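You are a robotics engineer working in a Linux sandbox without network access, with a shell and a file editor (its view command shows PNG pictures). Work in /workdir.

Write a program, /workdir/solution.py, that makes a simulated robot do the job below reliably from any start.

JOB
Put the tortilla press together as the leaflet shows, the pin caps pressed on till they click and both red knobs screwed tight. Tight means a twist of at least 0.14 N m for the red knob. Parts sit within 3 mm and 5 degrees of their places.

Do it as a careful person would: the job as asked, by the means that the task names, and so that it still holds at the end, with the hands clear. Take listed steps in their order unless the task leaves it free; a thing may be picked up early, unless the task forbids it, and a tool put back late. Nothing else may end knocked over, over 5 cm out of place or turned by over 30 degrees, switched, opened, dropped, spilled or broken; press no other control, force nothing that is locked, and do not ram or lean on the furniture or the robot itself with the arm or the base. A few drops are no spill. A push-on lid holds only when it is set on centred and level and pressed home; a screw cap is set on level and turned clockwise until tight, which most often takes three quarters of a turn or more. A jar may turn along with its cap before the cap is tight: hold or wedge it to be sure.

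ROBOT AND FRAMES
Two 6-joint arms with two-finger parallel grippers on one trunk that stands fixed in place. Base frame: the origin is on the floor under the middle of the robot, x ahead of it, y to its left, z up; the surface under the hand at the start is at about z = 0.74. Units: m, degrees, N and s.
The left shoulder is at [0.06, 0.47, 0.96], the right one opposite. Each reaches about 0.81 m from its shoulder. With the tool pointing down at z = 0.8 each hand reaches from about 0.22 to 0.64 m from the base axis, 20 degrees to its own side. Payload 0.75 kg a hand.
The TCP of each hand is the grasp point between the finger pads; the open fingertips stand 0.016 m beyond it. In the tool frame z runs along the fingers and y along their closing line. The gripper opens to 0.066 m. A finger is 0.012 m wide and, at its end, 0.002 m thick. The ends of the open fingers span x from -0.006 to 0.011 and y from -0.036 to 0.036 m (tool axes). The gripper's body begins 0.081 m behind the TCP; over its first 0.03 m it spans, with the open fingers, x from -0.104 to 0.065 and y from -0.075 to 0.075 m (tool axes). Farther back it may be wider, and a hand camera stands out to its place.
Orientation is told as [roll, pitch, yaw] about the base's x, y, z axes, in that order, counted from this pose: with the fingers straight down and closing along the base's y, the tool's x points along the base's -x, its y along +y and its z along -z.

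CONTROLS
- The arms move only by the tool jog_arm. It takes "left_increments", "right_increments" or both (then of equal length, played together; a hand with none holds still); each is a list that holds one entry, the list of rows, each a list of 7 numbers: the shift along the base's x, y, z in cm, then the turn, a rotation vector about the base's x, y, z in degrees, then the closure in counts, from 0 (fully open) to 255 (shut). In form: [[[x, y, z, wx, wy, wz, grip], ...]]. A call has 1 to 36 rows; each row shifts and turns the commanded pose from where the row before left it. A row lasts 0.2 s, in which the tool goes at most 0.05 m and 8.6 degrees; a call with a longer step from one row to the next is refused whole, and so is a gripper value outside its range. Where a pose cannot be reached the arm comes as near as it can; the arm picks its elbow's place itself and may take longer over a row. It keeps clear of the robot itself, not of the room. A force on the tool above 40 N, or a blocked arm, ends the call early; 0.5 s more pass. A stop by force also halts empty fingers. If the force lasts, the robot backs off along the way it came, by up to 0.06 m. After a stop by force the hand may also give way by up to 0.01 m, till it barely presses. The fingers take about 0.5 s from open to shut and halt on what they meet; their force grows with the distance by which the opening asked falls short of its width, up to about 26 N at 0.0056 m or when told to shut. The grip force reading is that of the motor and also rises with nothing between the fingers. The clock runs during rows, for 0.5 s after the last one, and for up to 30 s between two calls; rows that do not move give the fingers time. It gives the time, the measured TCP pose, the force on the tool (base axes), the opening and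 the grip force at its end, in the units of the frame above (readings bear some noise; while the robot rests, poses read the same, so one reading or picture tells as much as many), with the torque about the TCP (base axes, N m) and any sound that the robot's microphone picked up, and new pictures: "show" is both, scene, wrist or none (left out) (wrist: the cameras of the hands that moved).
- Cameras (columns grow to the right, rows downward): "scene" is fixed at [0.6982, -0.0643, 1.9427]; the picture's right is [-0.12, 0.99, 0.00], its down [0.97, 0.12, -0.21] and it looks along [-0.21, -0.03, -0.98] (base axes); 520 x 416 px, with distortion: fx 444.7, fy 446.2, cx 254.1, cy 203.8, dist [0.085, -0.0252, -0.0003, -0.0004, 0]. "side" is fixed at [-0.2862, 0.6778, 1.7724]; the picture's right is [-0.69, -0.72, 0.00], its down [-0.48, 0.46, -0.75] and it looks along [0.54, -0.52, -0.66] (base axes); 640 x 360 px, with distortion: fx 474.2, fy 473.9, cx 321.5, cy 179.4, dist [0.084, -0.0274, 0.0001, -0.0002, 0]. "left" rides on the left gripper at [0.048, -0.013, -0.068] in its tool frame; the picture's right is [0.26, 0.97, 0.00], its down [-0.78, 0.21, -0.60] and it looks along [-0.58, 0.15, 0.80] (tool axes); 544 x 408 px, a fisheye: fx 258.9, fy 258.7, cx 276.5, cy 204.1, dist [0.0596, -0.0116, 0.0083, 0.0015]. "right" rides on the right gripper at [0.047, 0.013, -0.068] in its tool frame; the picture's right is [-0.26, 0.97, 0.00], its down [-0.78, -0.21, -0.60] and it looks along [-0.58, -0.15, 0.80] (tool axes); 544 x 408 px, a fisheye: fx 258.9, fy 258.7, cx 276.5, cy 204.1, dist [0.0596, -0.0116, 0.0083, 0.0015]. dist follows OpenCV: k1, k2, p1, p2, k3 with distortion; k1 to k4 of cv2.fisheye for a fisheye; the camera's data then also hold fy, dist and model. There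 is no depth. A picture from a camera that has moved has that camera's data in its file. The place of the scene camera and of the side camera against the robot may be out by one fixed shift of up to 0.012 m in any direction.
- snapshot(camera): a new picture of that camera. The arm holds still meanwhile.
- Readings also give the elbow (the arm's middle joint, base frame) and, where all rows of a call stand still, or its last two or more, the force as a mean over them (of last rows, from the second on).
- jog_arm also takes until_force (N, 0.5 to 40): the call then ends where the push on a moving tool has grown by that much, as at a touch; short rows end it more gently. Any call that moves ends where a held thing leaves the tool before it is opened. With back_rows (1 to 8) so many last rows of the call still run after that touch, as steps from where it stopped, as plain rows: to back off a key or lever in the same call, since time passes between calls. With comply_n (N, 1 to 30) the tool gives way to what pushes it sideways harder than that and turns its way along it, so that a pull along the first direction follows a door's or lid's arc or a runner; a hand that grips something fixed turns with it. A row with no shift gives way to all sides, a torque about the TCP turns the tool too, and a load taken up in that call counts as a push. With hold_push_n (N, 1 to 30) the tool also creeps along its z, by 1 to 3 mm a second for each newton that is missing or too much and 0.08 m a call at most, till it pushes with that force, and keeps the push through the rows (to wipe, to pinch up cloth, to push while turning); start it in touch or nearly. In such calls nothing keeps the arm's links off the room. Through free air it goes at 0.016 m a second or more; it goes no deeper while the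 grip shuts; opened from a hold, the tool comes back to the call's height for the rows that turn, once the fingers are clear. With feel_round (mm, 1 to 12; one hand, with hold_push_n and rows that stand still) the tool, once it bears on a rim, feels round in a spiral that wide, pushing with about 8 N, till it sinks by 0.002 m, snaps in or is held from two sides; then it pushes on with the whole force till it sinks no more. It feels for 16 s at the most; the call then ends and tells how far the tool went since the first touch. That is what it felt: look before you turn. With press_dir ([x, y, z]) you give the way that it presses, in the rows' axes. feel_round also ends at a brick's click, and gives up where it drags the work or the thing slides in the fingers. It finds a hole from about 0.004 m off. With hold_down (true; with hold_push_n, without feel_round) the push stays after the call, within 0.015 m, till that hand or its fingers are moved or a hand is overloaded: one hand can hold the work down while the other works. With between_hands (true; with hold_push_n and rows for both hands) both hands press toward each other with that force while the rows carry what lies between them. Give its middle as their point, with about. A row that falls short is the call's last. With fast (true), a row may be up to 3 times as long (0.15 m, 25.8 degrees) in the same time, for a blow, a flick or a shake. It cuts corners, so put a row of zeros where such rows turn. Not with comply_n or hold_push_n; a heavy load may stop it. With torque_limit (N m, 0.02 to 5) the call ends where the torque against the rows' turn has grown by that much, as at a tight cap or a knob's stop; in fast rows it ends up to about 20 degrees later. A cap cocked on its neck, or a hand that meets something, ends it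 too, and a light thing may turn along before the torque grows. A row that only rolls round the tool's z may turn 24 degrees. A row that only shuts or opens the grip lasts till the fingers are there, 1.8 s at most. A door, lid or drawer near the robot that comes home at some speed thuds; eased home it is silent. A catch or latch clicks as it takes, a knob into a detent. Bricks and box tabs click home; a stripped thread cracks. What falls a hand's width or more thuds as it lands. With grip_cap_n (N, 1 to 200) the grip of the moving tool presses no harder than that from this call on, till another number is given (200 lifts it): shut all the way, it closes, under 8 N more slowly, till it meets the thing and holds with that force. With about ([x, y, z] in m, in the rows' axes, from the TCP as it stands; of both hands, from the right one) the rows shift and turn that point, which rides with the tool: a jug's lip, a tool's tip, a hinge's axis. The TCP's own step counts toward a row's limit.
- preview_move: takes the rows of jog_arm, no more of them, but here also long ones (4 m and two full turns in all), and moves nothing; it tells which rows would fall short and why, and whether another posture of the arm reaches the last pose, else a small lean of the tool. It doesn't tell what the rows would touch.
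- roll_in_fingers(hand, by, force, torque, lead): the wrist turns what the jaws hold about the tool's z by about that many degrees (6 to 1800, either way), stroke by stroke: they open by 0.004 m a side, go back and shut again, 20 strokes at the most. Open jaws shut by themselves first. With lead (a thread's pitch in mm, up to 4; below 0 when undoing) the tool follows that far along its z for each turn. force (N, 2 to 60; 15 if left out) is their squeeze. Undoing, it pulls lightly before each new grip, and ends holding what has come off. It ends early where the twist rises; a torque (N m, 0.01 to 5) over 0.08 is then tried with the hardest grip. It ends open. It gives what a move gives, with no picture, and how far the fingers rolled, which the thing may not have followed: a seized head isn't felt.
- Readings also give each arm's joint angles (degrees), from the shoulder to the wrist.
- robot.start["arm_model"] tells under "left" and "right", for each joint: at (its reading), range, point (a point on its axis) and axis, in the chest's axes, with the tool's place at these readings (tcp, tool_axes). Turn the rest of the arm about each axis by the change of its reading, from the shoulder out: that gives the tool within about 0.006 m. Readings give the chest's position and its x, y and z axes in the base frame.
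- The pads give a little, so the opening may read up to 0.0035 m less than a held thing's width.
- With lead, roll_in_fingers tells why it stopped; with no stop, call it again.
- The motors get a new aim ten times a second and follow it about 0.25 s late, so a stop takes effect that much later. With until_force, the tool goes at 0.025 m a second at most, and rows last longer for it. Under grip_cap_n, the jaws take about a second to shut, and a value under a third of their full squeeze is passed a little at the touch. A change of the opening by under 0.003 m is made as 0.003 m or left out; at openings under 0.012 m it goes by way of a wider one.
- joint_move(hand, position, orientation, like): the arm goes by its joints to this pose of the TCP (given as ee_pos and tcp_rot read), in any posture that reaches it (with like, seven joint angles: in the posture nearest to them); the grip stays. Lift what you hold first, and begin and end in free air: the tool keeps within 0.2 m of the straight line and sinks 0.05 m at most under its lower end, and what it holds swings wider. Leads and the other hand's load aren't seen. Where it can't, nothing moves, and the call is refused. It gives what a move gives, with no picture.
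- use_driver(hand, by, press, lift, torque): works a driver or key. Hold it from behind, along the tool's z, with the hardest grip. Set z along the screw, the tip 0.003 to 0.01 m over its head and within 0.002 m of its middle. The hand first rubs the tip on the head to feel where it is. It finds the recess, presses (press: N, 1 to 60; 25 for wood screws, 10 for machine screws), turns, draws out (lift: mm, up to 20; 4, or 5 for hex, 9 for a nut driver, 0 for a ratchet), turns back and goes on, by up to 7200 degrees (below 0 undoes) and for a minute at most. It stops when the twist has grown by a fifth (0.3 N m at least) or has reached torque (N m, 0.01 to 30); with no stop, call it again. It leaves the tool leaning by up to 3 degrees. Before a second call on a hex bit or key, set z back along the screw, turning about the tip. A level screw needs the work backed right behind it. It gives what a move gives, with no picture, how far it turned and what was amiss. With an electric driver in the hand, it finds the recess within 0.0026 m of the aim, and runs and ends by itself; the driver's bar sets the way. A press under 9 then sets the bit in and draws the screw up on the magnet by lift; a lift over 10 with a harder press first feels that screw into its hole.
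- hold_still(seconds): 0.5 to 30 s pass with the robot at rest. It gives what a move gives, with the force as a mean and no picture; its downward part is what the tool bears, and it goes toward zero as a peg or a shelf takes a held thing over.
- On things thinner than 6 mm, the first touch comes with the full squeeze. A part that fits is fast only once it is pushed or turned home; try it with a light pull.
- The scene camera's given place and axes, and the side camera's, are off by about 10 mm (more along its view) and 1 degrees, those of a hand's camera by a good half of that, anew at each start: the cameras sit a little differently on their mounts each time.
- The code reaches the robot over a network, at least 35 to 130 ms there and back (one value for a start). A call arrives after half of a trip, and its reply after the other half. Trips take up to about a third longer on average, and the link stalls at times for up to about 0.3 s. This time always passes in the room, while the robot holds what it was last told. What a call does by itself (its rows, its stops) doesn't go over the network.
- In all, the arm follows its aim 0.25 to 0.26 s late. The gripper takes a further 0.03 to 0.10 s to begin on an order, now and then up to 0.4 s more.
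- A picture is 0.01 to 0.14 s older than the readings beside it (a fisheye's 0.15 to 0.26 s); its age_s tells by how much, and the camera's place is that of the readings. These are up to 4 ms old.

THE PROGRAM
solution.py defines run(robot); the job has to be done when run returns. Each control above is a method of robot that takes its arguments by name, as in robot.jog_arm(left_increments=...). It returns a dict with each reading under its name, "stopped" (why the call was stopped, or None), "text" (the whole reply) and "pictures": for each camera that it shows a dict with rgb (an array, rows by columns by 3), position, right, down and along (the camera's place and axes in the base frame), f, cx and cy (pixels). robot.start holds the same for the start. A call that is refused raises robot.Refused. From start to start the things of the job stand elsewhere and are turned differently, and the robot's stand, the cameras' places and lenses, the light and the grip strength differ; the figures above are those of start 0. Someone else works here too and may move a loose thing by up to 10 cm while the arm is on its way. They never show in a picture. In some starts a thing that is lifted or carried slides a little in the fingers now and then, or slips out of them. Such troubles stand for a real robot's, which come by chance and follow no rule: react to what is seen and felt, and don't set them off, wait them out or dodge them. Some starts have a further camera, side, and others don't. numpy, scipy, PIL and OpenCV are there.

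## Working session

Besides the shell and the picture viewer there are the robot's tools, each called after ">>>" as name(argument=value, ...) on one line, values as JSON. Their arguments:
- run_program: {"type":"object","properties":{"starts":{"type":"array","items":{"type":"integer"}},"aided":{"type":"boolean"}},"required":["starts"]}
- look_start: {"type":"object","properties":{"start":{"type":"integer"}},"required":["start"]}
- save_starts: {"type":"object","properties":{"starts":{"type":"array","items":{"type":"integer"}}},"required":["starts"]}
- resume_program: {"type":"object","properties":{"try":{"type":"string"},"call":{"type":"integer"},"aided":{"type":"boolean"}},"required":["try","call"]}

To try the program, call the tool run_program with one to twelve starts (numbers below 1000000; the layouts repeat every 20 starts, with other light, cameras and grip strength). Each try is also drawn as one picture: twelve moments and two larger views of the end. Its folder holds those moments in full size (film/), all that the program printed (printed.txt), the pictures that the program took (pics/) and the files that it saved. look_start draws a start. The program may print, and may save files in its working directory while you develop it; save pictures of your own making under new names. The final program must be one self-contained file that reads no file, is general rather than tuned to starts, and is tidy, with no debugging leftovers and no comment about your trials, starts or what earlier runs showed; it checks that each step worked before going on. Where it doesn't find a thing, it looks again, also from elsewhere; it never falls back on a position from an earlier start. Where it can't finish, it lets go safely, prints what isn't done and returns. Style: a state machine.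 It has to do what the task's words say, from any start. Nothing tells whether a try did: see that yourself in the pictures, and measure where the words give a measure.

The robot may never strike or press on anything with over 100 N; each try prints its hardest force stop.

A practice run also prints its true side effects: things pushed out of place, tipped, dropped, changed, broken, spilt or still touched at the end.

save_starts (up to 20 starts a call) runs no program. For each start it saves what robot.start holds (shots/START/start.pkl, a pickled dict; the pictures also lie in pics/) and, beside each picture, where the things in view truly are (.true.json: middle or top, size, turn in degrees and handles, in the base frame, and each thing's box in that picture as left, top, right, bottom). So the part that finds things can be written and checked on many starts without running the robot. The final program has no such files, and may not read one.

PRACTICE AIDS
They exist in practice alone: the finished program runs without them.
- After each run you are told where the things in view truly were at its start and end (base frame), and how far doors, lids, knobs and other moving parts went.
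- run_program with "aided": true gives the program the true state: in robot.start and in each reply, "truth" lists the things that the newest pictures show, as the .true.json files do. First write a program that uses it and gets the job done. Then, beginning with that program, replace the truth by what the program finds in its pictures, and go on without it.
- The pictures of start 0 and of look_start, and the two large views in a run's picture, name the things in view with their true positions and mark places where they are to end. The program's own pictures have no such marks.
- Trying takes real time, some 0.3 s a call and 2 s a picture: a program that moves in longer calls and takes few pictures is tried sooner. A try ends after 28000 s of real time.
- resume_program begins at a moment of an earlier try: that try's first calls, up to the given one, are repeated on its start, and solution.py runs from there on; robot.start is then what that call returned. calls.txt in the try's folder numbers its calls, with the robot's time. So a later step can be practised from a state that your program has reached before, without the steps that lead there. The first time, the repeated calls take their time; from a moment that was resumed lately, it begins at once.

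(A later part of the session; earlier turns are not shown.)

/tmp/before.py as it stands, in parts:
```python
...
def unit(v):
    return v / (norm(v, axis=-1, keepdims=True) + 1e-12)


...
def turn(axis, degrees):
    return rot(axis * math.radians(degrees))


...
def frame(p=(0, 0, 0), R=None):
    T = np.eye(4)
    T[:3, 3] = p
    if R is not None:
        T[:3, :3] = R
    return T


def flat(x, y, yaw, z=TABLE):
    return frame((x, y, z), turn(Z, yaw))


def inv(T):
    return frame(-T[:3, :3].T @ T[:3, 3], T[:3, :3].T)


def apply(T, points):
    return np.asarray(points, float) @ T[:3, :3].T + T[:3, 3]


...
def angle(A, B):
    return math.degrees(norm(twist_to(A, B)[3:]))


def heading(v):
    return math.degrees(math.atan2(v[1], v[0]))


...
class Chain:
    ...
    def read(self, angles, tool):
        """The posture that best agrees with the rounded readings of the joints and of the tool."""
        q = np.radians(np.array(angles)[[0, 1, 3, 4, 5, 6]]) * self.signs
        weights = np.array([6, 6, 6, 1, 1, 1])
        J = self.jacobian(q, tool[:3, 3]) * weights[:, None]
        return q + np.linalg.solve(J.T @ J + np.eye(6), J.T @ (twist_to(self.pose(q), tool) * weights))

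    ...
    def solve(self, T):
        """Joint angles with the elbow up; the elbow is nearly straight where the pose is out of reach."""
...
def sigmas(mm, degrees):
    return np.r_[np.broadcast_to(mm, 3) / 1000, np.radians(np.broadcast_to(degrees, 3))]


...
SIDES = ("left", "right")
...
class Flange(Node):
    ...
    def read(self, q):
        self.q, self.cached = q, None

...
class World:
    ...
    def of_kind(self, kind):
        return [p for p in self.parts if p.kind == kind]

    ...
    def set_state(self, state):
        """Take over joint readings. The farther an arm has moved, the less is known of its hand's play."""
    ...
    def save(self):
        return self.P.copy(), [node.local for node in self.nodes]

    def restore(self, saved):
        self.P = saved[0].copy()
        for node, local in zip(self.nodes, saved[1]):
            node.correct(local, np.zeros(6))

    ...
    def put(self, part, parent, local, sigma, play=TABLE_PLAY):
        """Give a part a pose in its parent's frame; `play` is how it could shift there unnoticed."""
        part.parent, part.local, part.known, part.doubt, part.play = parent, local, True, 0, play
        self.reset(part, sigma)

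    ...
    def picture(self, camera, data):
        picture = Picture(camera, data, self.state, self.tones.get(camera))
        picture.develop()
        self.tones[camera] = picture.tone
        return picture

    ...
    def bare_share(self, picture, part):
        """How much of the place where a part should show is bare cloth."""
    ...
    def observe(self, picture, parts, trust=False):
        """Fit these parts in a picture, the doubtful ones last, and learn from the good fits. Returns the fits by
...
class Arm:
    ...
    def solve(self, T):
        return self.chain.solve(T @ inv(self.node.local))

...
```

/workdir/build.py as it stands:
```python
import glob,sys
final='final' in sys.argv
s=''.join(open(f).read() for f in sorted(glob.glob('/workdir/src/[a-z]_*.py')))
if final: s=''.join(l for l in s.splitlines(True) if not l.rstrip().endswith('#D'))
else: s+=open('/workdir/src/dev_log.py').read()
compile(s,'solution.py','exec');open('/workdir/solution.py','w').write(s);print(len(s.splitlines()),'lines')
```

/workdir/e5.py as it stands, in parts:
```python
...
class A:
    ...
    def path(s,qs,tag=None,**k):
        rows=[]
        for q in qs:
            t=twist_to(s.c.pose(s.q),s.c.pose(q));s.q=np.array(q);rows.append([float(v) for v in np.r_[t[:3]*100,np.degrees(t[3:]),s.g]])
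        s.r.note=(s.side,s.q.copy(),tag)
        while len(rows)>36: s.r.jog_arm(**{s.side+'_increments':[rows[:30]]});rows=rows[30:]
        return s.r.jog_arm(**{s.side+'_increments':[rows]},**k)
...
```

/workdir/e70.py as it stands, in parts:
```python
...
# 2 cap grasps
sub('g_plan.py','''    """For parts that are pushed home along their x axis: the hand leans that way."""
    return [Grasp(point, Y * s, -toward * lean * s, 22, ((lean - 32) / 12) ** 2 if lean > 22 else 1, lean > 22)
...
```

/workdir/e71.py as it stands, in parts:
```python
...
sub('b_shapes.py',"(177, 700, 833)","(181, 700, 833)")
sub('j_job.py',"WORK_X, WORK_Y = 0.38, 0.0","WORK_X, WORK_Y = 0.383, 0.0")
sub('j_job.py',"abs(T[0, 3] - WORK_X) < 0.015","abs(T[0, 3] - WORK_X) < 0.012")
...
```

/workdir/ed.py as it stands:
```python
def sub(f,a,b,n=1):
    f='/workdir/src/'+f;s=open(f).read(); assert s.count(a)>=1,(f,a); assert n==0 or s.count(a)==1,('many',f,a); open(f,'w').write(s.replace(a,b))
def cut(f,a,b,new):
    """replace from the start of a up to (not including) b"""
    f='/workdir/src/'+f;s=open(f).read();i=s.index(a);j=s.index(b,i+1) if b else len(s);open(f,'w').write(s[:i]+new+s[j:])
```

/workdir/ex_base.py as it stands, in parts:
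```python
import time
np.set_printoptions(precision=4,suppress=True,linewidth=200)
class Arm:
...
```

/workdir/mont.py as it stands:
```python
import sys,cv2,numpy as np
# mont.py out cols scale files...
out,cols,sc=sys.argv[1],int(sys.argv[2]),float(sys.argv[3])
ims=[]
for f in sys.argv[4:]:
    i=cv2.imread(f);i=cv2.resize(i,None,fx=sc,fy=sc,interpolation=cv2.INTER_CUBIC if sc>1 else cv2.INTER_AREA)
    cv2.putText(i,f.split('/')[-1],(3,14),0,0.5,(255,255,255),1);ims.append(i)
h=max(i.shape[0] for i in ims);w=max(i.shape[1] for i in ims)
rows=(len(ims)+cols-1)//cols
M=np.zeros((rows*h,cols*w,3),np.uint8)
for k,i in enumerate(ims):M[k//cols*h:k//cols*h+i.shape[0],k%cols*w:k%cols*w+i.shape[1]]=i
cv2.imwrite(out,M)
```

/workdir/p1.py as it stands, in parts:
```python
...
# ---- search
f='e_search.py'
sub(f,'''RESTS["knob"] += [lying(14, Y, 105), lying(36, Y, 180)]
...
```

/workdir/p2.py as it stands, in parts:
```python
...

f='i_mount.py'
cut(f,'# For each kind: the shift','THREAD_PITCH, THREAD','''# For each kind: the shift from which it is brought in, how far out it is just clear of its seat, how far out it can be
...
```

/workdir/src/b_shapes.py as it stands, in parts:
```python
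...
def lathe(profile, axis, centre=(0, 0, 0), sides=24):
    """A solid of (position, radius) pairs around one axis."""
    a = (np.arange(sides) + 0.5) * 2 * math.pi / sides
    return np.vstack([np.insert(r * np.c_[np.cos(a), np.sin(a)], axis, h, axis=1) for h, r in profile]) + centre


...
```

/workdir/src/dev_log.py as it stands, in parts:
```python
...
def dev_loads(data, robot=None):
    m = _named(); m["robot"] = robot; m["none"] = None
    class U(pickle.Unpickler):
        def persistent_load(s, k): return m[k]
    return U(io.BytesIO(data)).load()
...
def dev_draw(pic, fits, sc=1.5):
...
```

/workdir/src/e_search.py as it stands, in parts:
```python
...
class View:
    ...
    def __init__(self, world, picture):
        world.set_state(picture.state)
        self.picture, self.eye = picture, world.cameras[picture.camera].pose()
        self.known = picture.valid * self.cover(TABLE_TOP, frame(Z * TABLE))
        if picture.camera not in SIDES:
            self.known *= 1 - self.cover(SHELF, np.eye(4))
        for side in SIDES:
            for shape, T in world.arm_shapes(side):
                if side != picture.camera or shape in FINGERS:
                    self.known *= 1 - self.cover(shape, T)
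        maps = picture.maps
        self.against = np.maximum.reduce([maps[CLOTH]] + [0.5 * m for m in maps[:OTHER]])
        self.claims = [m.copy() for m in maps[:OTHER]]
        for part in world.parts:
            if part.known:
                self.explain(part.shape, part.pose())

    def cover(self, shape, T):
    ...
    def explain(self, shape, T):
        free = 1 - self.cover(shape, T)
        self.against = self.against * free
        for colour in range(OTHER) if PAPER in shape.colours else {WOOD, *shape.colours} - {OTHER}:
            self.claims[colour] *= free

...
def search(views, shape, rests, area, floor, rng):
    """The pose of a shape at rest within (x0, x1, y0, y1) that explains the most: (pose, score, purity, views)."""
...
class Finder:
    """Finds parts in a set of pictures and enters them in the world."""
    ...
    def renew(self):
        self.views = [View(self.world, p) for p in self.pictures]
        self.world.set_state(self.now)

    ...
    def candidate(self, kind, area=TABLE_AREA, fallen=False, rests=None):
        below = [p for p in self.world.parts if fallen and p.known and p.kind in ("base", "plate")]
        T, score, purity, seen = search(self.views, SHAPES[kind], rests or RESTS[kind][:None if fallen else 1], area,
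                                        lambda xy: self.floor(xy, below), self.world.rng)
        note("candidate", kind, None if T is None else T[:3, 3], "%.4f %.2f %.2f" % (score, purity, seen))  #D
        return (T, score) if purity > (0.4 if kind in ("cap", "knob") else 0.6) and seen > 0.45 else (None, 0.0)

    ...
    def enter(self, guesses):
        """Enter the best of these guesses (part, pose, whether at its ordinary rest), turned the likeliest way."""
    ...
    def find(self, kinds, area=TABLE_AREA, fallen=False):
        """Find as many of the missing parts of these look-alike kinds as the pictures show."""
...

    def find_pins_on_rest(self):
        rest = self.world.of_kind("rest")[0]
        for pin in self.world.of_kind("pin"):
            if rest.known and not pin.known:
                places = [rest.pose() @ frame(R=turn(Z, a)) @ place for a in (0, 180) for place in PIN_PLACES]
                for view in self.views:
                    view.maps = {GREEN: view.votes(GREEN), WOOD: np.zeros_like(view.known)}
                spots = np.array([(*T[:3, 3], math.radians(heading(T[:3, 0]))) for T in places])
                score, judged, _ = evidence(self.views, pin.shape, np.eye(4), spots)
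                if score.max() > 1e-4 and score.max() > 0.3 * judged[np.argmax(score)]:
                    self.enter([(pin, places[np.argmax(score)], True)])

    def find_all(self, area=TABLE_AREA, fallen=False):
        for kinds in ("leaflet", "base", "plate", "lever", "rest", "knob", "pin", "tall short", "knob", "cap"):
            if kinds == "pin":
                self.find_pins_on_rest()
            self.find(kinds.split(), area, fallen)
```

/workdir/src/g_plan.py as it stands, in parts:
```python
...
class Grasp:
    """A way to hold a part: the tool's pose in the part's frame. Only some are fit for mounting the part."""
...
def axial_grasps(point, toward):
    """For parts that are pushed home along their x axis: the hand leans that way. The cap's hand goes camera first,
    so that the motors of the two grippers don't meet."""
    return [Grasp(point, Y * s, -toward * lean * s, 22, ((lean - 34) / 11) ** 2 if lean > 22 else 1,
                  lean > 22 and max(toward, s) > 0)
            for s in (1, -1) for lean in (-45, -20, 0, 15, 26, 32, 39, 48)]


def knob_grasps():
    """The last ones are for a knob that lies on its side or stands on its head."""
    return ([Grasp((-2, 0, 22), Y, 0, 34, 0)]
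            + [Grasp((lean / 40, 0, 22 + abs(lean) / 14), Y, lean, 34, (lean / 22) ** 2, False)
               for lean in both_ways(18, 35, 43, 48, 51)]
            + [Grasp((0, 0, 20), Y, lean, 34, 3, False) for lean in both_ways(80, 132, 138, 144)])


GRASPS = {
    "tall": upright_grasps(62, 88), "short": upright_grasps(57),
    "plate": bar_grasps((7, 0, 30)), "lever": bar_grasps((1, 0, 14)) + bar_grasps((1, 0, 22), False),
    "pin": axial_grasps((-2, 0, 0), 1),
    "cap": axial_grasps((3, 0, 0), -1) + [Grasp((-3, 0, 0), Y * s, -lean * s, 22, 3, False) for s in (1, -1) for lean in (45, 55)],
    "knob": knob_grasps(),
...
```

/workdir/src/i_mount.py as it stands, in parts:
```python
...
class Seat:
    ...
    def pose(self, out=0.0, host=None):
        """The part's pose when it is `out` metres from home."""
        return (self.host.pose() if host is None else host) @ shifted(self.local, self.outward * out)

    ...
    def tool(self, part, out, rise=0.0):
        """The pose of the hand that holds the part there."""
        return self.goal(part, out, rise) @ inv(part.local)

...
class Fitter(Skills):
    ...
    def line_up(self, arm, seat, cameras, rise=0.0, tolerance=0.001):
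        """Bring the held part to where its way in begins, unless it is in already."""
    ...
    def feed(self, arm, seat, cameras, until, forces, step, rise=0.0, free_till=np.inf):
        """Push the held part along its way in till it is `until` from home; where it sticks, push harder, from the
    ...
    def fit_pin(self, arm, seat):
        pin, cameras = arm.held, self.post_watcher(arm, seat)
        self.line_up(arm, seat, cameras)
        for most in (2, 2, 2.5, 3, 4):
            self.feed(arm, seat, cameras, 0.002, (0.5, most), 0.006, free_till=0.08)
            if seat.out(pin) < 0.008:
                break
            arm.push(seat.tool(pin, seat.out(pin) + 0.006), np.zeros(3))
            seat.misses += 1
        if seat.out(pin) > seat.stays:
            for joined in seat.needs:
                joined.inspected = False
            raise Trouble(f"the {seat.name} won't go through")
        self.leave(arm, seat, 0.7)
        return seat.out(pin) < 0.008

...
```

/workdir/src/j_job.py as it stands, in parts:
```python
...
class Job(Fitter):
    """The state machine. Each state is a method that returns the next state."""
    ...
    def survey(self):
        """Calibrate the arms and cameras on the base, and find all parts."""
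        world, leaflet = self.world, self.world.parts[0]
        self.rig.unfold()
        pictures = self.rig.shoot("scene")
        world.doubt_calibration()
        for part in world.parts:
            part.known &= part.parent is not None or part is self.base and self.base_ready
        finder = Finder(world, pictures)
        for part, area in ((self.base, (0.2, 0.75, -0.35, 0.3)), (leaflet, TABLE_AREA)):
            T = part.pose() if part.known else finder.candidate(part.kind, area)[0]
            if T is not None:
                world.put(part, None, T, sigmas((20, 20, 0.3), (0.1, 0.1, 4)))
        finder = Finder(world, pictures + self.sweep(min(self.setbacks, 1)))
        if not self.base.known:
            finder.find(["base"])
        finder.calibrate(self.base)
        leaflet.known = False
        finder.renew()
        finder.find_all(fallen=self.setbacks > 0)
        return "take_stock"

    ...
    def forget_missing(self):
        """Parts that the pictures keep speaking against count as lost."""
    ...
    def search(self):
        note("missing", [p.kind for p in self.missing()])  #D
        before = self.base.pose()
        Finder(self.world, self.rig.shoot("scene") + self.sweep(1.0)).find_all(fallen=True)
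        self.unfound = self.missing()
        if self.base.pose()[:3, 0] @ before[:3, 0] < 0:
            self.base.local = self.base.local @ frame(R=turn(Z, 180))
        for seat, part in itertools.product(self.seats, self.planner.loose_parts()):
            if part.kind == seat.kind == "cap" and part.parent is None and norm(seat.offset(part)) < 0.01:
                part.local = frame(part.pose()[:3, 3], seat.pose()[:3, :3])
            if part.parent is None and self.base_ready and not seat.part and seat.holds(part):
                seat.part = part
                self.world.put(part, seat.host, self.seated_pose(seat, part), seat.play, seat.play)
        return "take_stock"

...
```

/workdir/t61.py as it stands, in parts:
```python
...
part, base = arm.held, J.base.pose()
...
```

View /workdir/v/a.png

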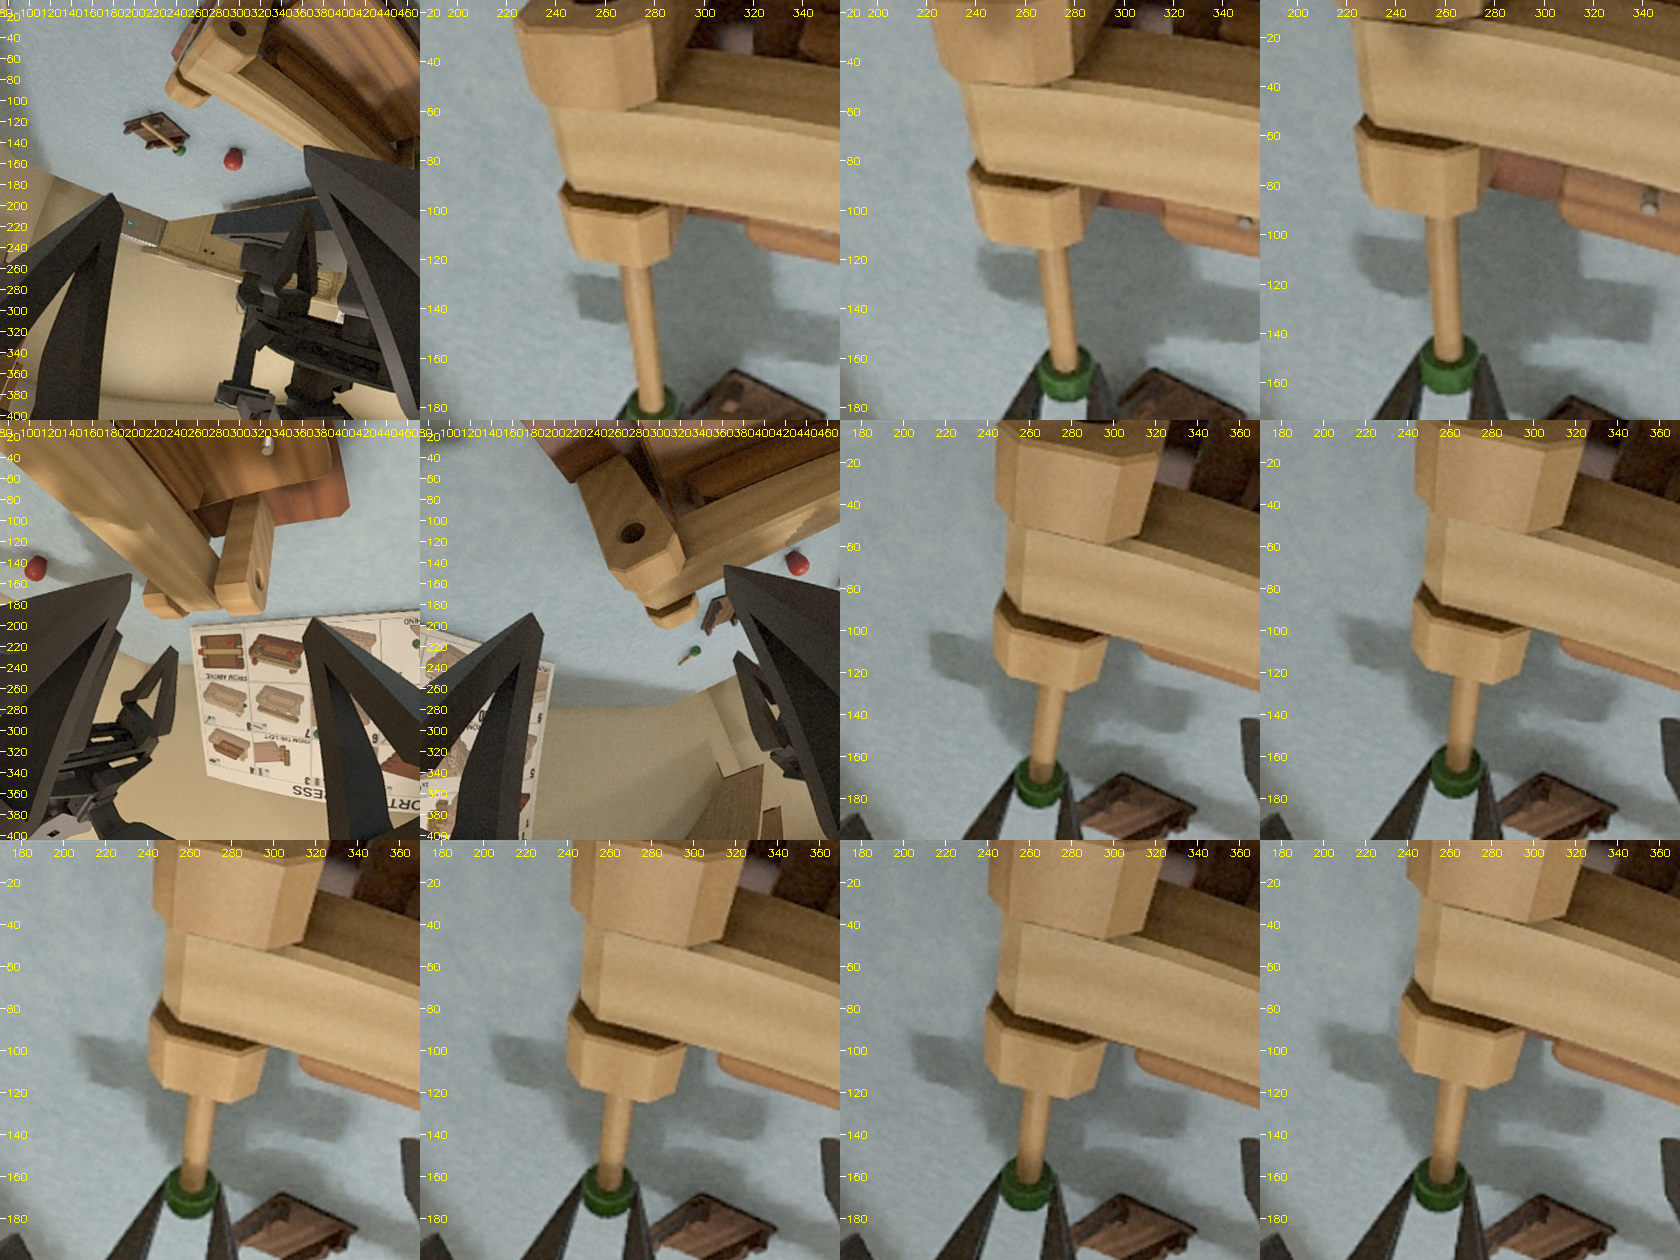

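```bash
cd /workdir && export OMP_NUM_THREADS=1 && cat > t66.py <<'EOF'
exec(open('/workdir/dev.py').read())
import glob,re
for run in sorted(glob.glob('runs/03[45]_start*')):
    lines=open(run+'/notes.txt').read().split('\n');out=[]
    for f in sorted(glob.glob(run+'/ck/*.pkl')):
        n=int(f[-8:-4])
        if not any(l.startswith('[%d '%n) and 'STATE fit' in l for l in lines):continue
        job=dev_loads(open(f,'rb').read())[0]
        if job.seat.kind!='pin':continue
        g=job.arm.grasp;lean=np.degrees(np.arccos(-g.tool[2,2]));cam=apply(g.tool,[0.048,-0.013,-0.068])-g.point
        i=[k for k,l in enumerate(lines) if l.startswith('[%d '%n) and 'STATE fit' in l][0]
        j=[k for k in range(i+1,len(lines)) if 'STATE' in lines[k]][0]
        fs=[float(m[1]) for l in lines[i:j] for m in [re.search(r'feed ([\d.]+)',l)] if m]
        out.append('%s lean %.0f off %.0f n %d max %.1f'%(job.seat.name[:5],lean,np.degrees(np.arccos(-unit(cam)[0])),len(fs),max(fs or [0])))
    print(run[5:],' | '.join(out))
EOF
python3 t66.py; P=runs/037_start88/pics; python3 mont.py v/a.png 4 0.8 $P/402_left.png $P/410_left.png $P/606_left.png $P/612_left.png $P/696_left.png $P/739_left.png $P/748_left.png $P/865_left.png
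```

```text
034_start64 plate lean 26 off 34 n 13 max 0.5 | lever lean 39 off 22 n 15 max 1.0
034_start66 plate lean 32 off 29 n 13 max 0.5 | lever lean 39 off 22 n 13 max 0.5
034_start68 plate lean 48 off 73 n 14 max 1.5 | lever lean 39 off 22 n 14 max 0.5
034_start69 plate lean 32 off 29 n 14 max 0.5 | lever lean 32 off 29 n 13 max 0.5
034_start70 plate lean 39 off 22 n 16 max 0.5 | lever lean 39 off 82 n 14 max 0.5
034_start72 plate lean 32 off 29 n 13 max 0.5 | lever lean 32 off 29 n 14 max 0.5
034_start73 plate lean 32 off 29 n 14 max 0.5 | lever lean 32 off 29 n 12 max 0.5
034_start75 plate lean 48 off 73 n 17 max 0.5 | lever lean 39 off 82 n 15 max 0.5
034_start77 plate lean 32 off 29 n 14 max 0.5 | lever lean 32 off 29 n 14 max 0.5
034_start79 plate lean 32 off 29 n 14 max 0.5 | lever lean 39 off 22 n 13 max 0.5
035_start80 plate lean 32 off 29 n 14 max 0.5 | lever lean 32 off 29 n 13 max 0.5
035_start81 plate lean 32 off 29 n 14 max 0.5 | lever lean 32 off 29 n 13 max 0.5
035_start82 plate lean 32 off 29 n 15 max 0.5 | lever lean 32 off 29 n 13 max 0.5
035_start83 plate lean 48 off 73 n 15 max 1.5 | lever lean 39 off 22 n 13 max 0.5
035_start85 plate lean 39 off 22 n 15 max 0.5 | lever lean 39 off 22 n 13 max 0.5
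035_start87 plate lean 26 off 34 n 14 max 0.5 | lever lean 39 off 22 n 14 max 0.5
035_start91 plate lean 32 off 29 n 16 max 0.5 | lever lean 26 off 34 n 13 max 0.5
035_start94 plate lean 39 off 22 n 16 max 0.5 | lever lean 39 off 22 n 14 max 0.5
035_start96 plate lean 32 off 29 n 14 max 0.5 | lever lean 32 off 29 n 13 max 0.5
035_start98 plate lean 26 off 34 n 14 max 0.5 | lever lean 39 off 82 n 13 max 0.5
```

View /workdir/v/a.png

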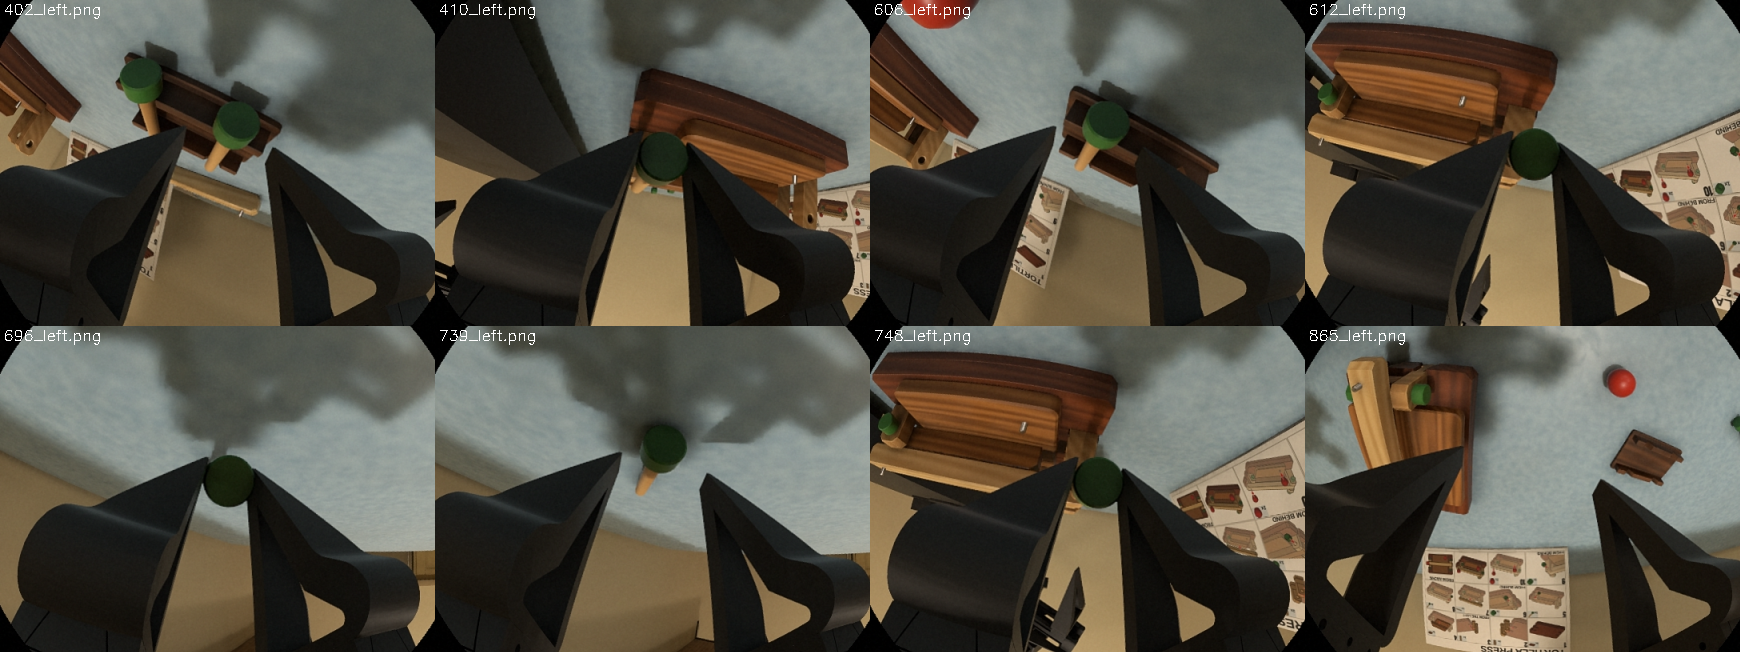

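```bash
cd /workdir && P=runs/037_start88/pics; python3 mont.py v/a.png 4 0.7 $P/867_left.png $P/869_left.png $P/871_left.png $P/873_left.png $P/875_left.png $P/887_left.png $P/889_left.png $P/891_left.png; python3 - <<'EOF'
exec(open('/workdir/dev.py').read())
for g in GRASPS['pin']:
    cam=apply(g.tool,[0.048,-0.013,-0.068])-g.point
    print(g.mounts,'closing',g.tool[1,1].round(),'lean %.0f off %.0f cost %.1f'%(np.degrees(np.arccos(-g.tool[2,2])),np.degrees(np.arccos(-unit(cam)[0])),g.cost))
EOF
```

```text
False closing 1.0 lean 45 off 104 cost 1.0
False closing 1.0 lean 20 off 80 cost 1.0
False closing 1.0 lean 0 off 60 cost 1.0
False closing 1.0 lean 15 off 45 cost 1.0
True closing 1.0 lean 26 off 34 cost 0.5
True closing 1.0 lean 32 off 29 cost 0.0
True closing 1.0 lean 39 off 22 cost 0.2
True closing 1.0 lean 48 off 14 cost 1.6
False closing -1.0 lean 45 off 163 cost 1.0
False closing -1.0 lean 20 off 140 cost 1.0
False closing -1.0 lean 0 off 120 cost 1.0
False closing -1.0 lean 15 off 105 cost 1.0
True closing -1.0 lean 26 off 94 cost 0.5
True closing -1.0 lean 32 off 89 cost 0.0
True closing -1.0 lean 39 off 82 cost 0.2
True closing -1.0 lean 48 off 73 cost 1.6
```

View /workdir/v/a.png

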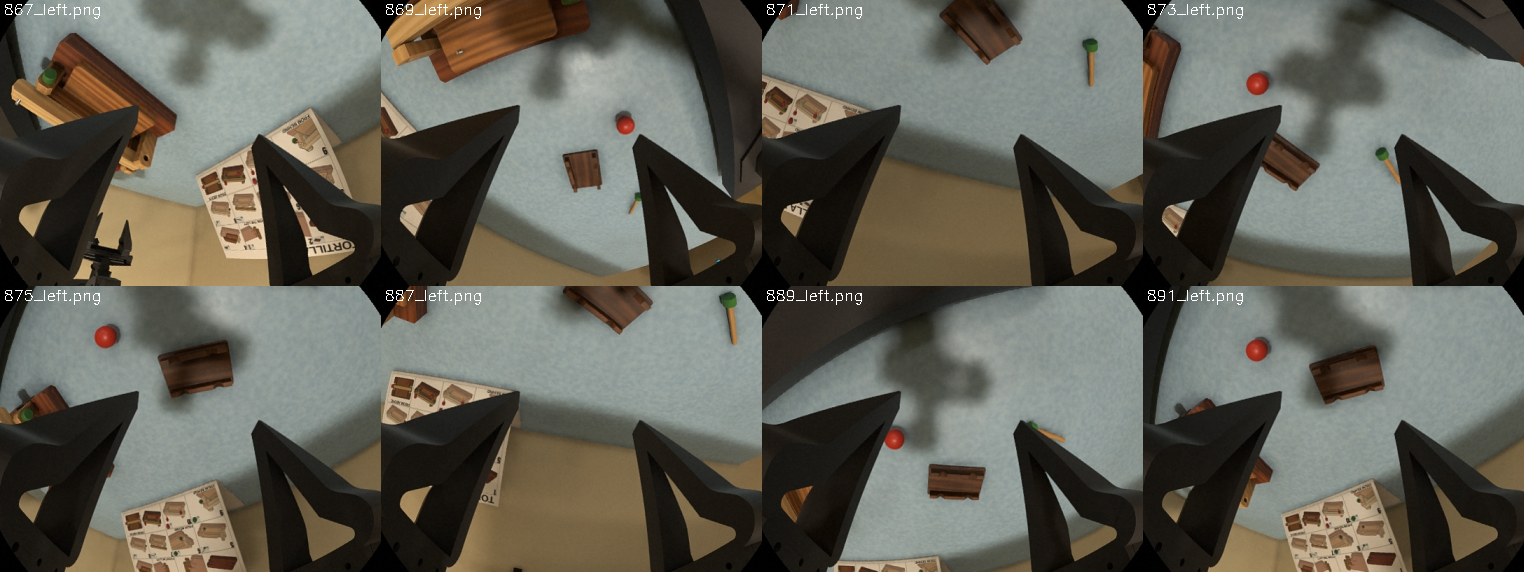

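>>> save_starts(starts=[88])

```text
shots/88: start.pkl, pics/000_scene.true.json, pics/000_right.true.json, pics/000_left.true.json, pics/000_side.true.json
```

```bash
cd /workdir && export OMP_NUM_THREADS=1 && cat > t67.py <<'EOF'
exec(open('/workdir/dev.py').read())
import glob,json
start=pickle.load(open('/workdir/shots/88/start.pkl','rb'));P='/workdir/runs/037_start88/pics/'
class R: pass
r=R();r.start=start;r.Refused=Exception
J=Job(r);W=J.world;given={s:W.cameras[s].local.copy() for s in SIDES}
home={s:(J.arms[s].chain.solve(J.arms[s].home),0.066) for s in SIDES}
def load(n,cam):
    d=json.load(open(P+'%03d_%s.json'%(n,cam)));d['rgb']=cv2.imread(P+'%03d_%s.png'%(n,cam))[:,:,::-1].copy();return d
def st(d,s):
    T=frame(d['position'],Rotation.from_matrix(np.c_[d['right'],d['down'],d['along']]).as_matrix());return (W.chains[s].solve(T@inv(given[s])),0.066)
def shots(n):
    if os.path.exists(P+'%03d_scene.png'%n):W.set_state(home);return [W.picture('scene',load(n,'scene'))]
    D={s:load(n,s) for s in SIDES if os.path.exists(P+'%03d_%s.png'%(n,s))}
    W.set_state({s:st(D[s],s) if s in D else home[s] for s in SIDES});return [W.picture(s,D[s]) for s in D]
ns=sorted({int(os.path.basename(f).split('_')[0]) for f in glob.glob(P+'*.png')});print(ns[:10])
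J.rig.unfold=lambda:None
J.rig.shoot=lambda *c:shots(ns[1]);J.sweep=lambda j:[p for n in ns[2:8] for p in shots(n)]
J.survey();print([(p.kind,p.pose()[:3,3].round(3).tolist()) for p in W.parts if p.known])
W.put(J.base,None,flat(0.385,-0.035,158),sigmas((2,2,0.3),(0.1,0.1,1)));J.base_ready=True
used=[]
for s in J.seats[:8]:
    p=[p for p in W.of_kind(s.kind) if p not in used][-1];used.append(p);W.put(p,J.base,s.local,s.play*.3,s.play);s.part=p;s.done=True
pin=[p for p in W.of_kind('pin') if p not in used][0];pin.known=False
def show(t):print(t,[(p.kind,p.known,p.doubt) for p in W.parts if not p.known or p.doubt],pin.pose()[:3,3].round(3),heading(pin.pose()[:3,0]))
for n in (709,):pass
for a in (863,879,895):
    k=ns.index(a);J.rig.shoot=lambda *c:shots(a);J.sweep=lambda j:[p for n in ns[k+1:k+7] for p in shots(n)]
    J.search();show('search')
    pic=shots(ns[k+7])[0];fits=W.observe(pic,W.parts[1:]);print([(p.kind,e.taken,round(e.quality,2),round(e.support),round(e.surprise,1)) for p,e in fits.items()],W.bare_share(pic,pin));show('scene')
    im=dev_draw(pic,fits,2);cv2.imwrite('v/a.png',im);J.forget_missing()
EOF
sleep 3; python3 t67.py 2>&1 | tail -20 | cut -c1-600
```

```text
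[0, 3, 5, 8, 11, 13, 16, 18, 22, 25]
[('leaflet', [0.825, -0.036, 0.741]), ('base', [0.497, -0.099, 0.74]), ('plate', [0.626, -0.47, 0.74]), ('lever', [0.662, 0.232, 0.74]), ('rest', [0.476, 0.326, 0.739]), ('tall', [0.475, 0.089, 0.74]), ('tall', [0.551, 0.208, 0.74]), ('short', [0.325, -0.31, 0.74]), ('short', [0.291, -0.103, 0.74]), ('pin', [0.446, 0.37, 0.761]), ('pin', [0.423, 0.319, 0.761]), ('knob', [0.341, 0.263, 0.74]), ('knob', [0.454, -0.329, 0.74]), ('cap', [0.373, -0.488, 0.751]), ('cap', [0.414, -0.399, 0.751])]
search [] [0.41 0.49 0.75] 50.45937301601779
[('base', True, 0.97, 108, 1.3), ('plate', True, 0.97, 87, 0.6), ('lever', True, 1.0, 67, 1.8), ('rest', True, 0.88, 64, 0.5), ('tall', True, 0.87, 10, 1.3), ('tall', True, 1.0, 10, 0.7), ('short', False, 0.91, 10, 0.4), ('short', False, 0.78, 9, 0.2), ('pin', False, 0.81, 8, 1.4), ('knob', True, 1.0, 15, 0.2), ('knob', True, 1.0, 19, 0.2), ('cap', True, 1.0, 11, 0.2)] 0.0
scene [] [0.41 0.49 0.75] 50.45297886638981
search [] [0.41 0.49 0.75] 50.45297886638981
[('base', True, 0.98, 110, 0.3), ('plate', True, 0.99, 82, 0.5), ('lever', True, 1.0, 66, 0.6), ('rest', True, 0.89, 64, 0.5), ('tall', True, 1.0, 11, 0.8), ('tall', True, 1.0, 10, 0.2), ('short', True, 0.9, 10, 0.3), ('short', False, 0.64, 9, 0.3), ('pin', False, 0.95, 8, 1.3), ('knob', True, 1.0, 15, 0.2), ('knob', True, 1.0, 19, 0.1), ('cap', True, 1.0, 11, 0.2)] 0.0
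scene [] [0.41 0.49 0.75] 50.44834260253398
search [] [0.41 0.49 0.75] 50.44834260253398
[('base', True, 0.96, 109, 0.3), ('plate', True, 0.99, 82, 0.5), ('lever', True, 1.0, 66, 0.4), ('rest', True, 0.92, 64, 0.4), ('tall', True, 1.0, 11, 0.6), ('tall', True, 1.0, 10, 0.3), ('short', True, 0.9, 10, 0.3), ('short', False, 0.89, 9, 0.6), ('pin', False, 0.75, 8, 1.3), ('knob', True, 1.0, 15, 0.1), ('knob', True, 1.0, 19, 0.1), ('cap', True, 1.0, 11, 0.2)] 0.0
scene [] [0.41 0.49 0.75] 50.44545793996641
```

```bash
cd /workdir && export OMP_NUM_THREADS=1 && python3 - <<'EOF'
s=open('t67.py').read();s=s[:s.index('for n in (709,)')]
s+='''
a=863;k=ns.index(a);J.rig.shoot=lambda *c:shots(a);J.sweep=lambda j:[p for n in ns[k+1:k+7] for p in shots(n)]
J.search();saved=W.save()
for dx,dy,da in ((0,0,0),(0.002,0.004,2),(0.003,0.012,6),(0.0,0.035,22),(0.05,0.07,-15)):
    W.restore(saved)
    for p in W.parts:p.known=True;p.doubt=0
    W.put(J.base,None,flat(0.385+dx,-0.035+dy,158+da),sigmas((1,1,0.3),(0.1,0.1,.3)))
    pic=shots(862)[0];W.observe(pic,W.parts[1:]);show('  scene')
    W.put(J.base,None,flat(0.385+dx,-0.035+dy,158+da),sigmas((1,1,0.3),(0.1,0.1,.3)));J.base.known=False
    t=time.time();J.search();print(dx,dy,da,'->',J.base.known,J.base.pose()[:3,3].round(3),round(heading(J.base.pose()[:3,0]),1),'%.1fs'%(time.time()-t))
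'''
open('t68.py','w').write('import time\n'+s)
EOF
python3 t68.py 2>&1 | tail -10 | cut -c1-300
```

```text
  scene [] [0.41 0.49 0.75] 50.46579651663674
0 0 0 -> False [ 0.39 -0.04  0.74] 158.0 0.8s
  scene [] [0.41 0.49 0.75] 50.46243489094421
0.002 0.004 2 -> False [ 0.39 -0.03  0.74] 160.0 0.7s
  scene [] [0.41 0.49 0.75] 50.47393465902857
0.003 0.012 6 -> False [ 0.39 -0.02  0.74] 164.0 0.8s
  scene [('base', True, 1), ('plate', True, 1), ('tall', True, 2)] [0.41 0.49 0.75] 50.455235053440546
0.0 0.035 22 -> True [ 0.39 -0.04  0.74] 157.5 1.1s
  scene [('base', True, 1), ('plate', True, 2), ('lever', True, 2), ('tall', True, 2), ('short', True, 2)] [0.41 0.49 0.75] 50.50943178469185
0.05 0.07 -15 -> True [ 0.39 -0.04  0.74] 157.5 1.2s
```

```bash
cd /workdir && export OMP_NUM_THREADS=1 && cat > /tmp/e.py <<'EOF'
exec(open('ed.py').read())
sub('e_search.py','''            if part.known:
                self.explain(part.shape, part.pose())
''','''            if part.known and (part.parent not in world.parts or part.parent.known):
                self.explain(part.shape, part.pose())
''')
sub('e_search.py','''    def find_pins_on_rest(self):
''','''    def find_base(self):
        """Find the base, with its ends about the way they were: what is mounted on it goes with it."""
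        base = self.world.of_kind("base")[0]
        T = None if base.known else self.candidate("base")[0]
        if T is not None:
            self.enter([(base, T @ frame(R=turn(Z, 180 * (T[:3, 0] @ base.pose()[:3, 0] < 0))), True)])
            self.renew()

    def find_pins_on_rest(self):
''')
sub('e_search.py','''        for kinds in ("leaflet", "base", "plate",''','''        self.find(["leaflet"], area)
        self.find_base()
        for kinds in ("plate",''')
sub('j_job.py','''        if not self.base.known:
            finder.find(["base"])
''','''        finder.find_base()
''')
sub('j_job.py','''        before = self.base.pose()
        Finder(''','''        Finder(''')
sub('j_job.py','''        if self.base.pose()[:3, 0] @ before[:3, 0] < 0:
            self.base.local = self.base.local @ frame(R=turn(Z, 180))
        for seat, part''','''        for seat, part''')
cut('g_plan.py','''    so that the motors of the two''','''def knob_grasps''','''    so that the motors of the two grippers don't meet. At the steepest lean, a pin's head hides its shaft from a camera
    behind it."""
    return [Grasp(point, Y * s, -toward * lean * s, 22,
                  ((lean - 34) / 11) ** 2 + 40 * (lean > 45 and min(toward, s) > 0) if lean > 22 else 1,
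                  lean > 22 and max(toward, s) > 0)
            for s in (1, -1) for lean in (-45, -20, 0, 15, 26, 32, 39, 48)]


''')
sub('i_mount.py','''        self.line_up(arm, seat, cameras)
        for most in (2, 2, 2.5, 3, 4):
            self.feed(arm, seat, cameras, 0.002, (0.5, most), 0.006, free_till=0.08)
            if seat.out(pin) < 0.008:
''','''        self.line_up(arm, seat, cameras)
        stood = self.base.pose()
        for most in (2, 2, 2.5, 3, 4):
            self.feed(arm, seat, cameras, 0.002, (0.5, most), 0.006, free_till=0.08)
            if seat.out(pin) < 0.008 or angle(stood, self.base.pose()) > 4:
''')
EOF
python3 /tmp/e.py && python3 build.py && python3 t68.py 2>&1 | grep -e '->' -e Error -e line | cut -c1-200; grep -n "find_all\|\.find(" src/*.py | cut -c1-150; python3 dry.py 8 5 10 19 2>&1 | grep -v "put together" | sed -E 's/\((short|tall|knob|plate|lever|DRAG)[^)]*\) //g' | cut -c1-200
```

```text
3023 lines
0 0 0 -> True [ 0.39 -0.04  0.74] 157.5 1.4s
0.002 0.004 2 -> True [ 0.39 -0.04  0.74] 157.6 1.5s
0.003 0.012 6 -> True [ 0.39 -0.04  0.74] 157.4 1.4s
0.0 0.035 22 -> True [ 0.39 -0.04  0.74] 157.4 1.5s
0.05 0.07 -15 -> True [ 0.39 -0.04  0.74] 157.5 1.5s
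src/e_search.py:243:    def find_all(self, area=TABLE_AREA, fallen=False):
src/e_search.py:244:        self.find(["leaflet"], area)
src/e_search.py:249:            self.find(kinds.split(), area, fallen)
src/j_job.py:68:        finder.find_all(fallen=self.setbacks > 0)
src/j_job.py:116:        Finder(self.world, self.rig.shoot("scene") + self.sweep(1.0)).find_all(fallen=True)
8 sim 1715 pics 330 cpu 24 surve (pin l) (cap r) (cap r) (cap r) (pin l) (cap r) check
5 sim 1695 pics 326 cpu 25 surve (pin l) (cap r) (cap r) (pin l) (cap r) (cap r) check
10 sim 1752 pics 330 cpu 25 surve (pin l) (cap r) (cap r) (cap r) (pin l) (cap r) check
19 sim 1528 pics 308 cpu 18 surve (pin l) (cap r) (cap r) (cap r) (pin l) (cap r) check
```

```bash
cd /workdir && export OMP_NUM_THREADS=1 && python3 build.py final && grep -cE "note\(|dev_|MARKS" solution.py; python3 -c "import solution; print('ok')"; wc -l solution.py; diff final_037.py solution.py
```

```text
2895 lines
0
ok
2895 solution.py
1021c1021
<             if part.known:
---
>             if part.known and (part.parent not in world.parts or part.parent.known):
1204a1205,1212
>     def find_base(self):
>         """Find the base, with its ends about the way they were: what is mounted on it goes with it."""
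>         base = self.world.of_kind("base")[0]
>         T = None if base.known else self.candidate("base")[0]
>         if T is not None:
>             self.enter([(base, T @ frame(R=turn(Z, 180 * (T[:3, 0] @ base.pose()[:3, 0] < 0))), True)])
>             self.renew()
> 
1218c1226,1228
<         for kinds in ("leaflet", "base", "plate", "lever", "rest", "knob", "pin", "tall short", "knob", "cap"):
---
>         self.find(["leaflet"], area)
>         self.find_base()
>         for kinds in ("plate", "lever", "rest", "knob", "pin", "tall short", "knob", "cap"):
1621,1622c1631,1634
<     so that the motors of the two grippers don't meet."""
<     return [Grasp(point, Y * s, -toward * lean * s, 22, ((lean - 34) / 11) ** 2 if lean > 22 else 1,
---
>     so that the motors of the two grippers don't meet. At the steepest lean, a pin's head hides its shaft from a camera
>     behind it."""
>     return [Grasp(point, Y * s, -toward * lean * s, 22,
>                   ((lean - 34) / 11) ** 2 + 40 * (lean > 45 and min(toward, s) > 0) if lean > 22 else 1,
2377a2390
>         stood = self.base.pose()
2380c2393
<             if seat.out(pin) < 0.008:
---
>             if seat.out(pin) < 0.008 or angle(stood, self.base.pose()) > 4:
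2628,2629c2641
<         if not self.base.known:
<             finder.find(["base"])
---
>         finder.find_base()
2680d2691
<         before = self.base.pose()
2683,2684d2693
<         if self.base.pose()[:3, 0] @ before[:3, 0] < 0:
<             self.base.local = self.base.local @ frame(R=turn(Z, 180))
```

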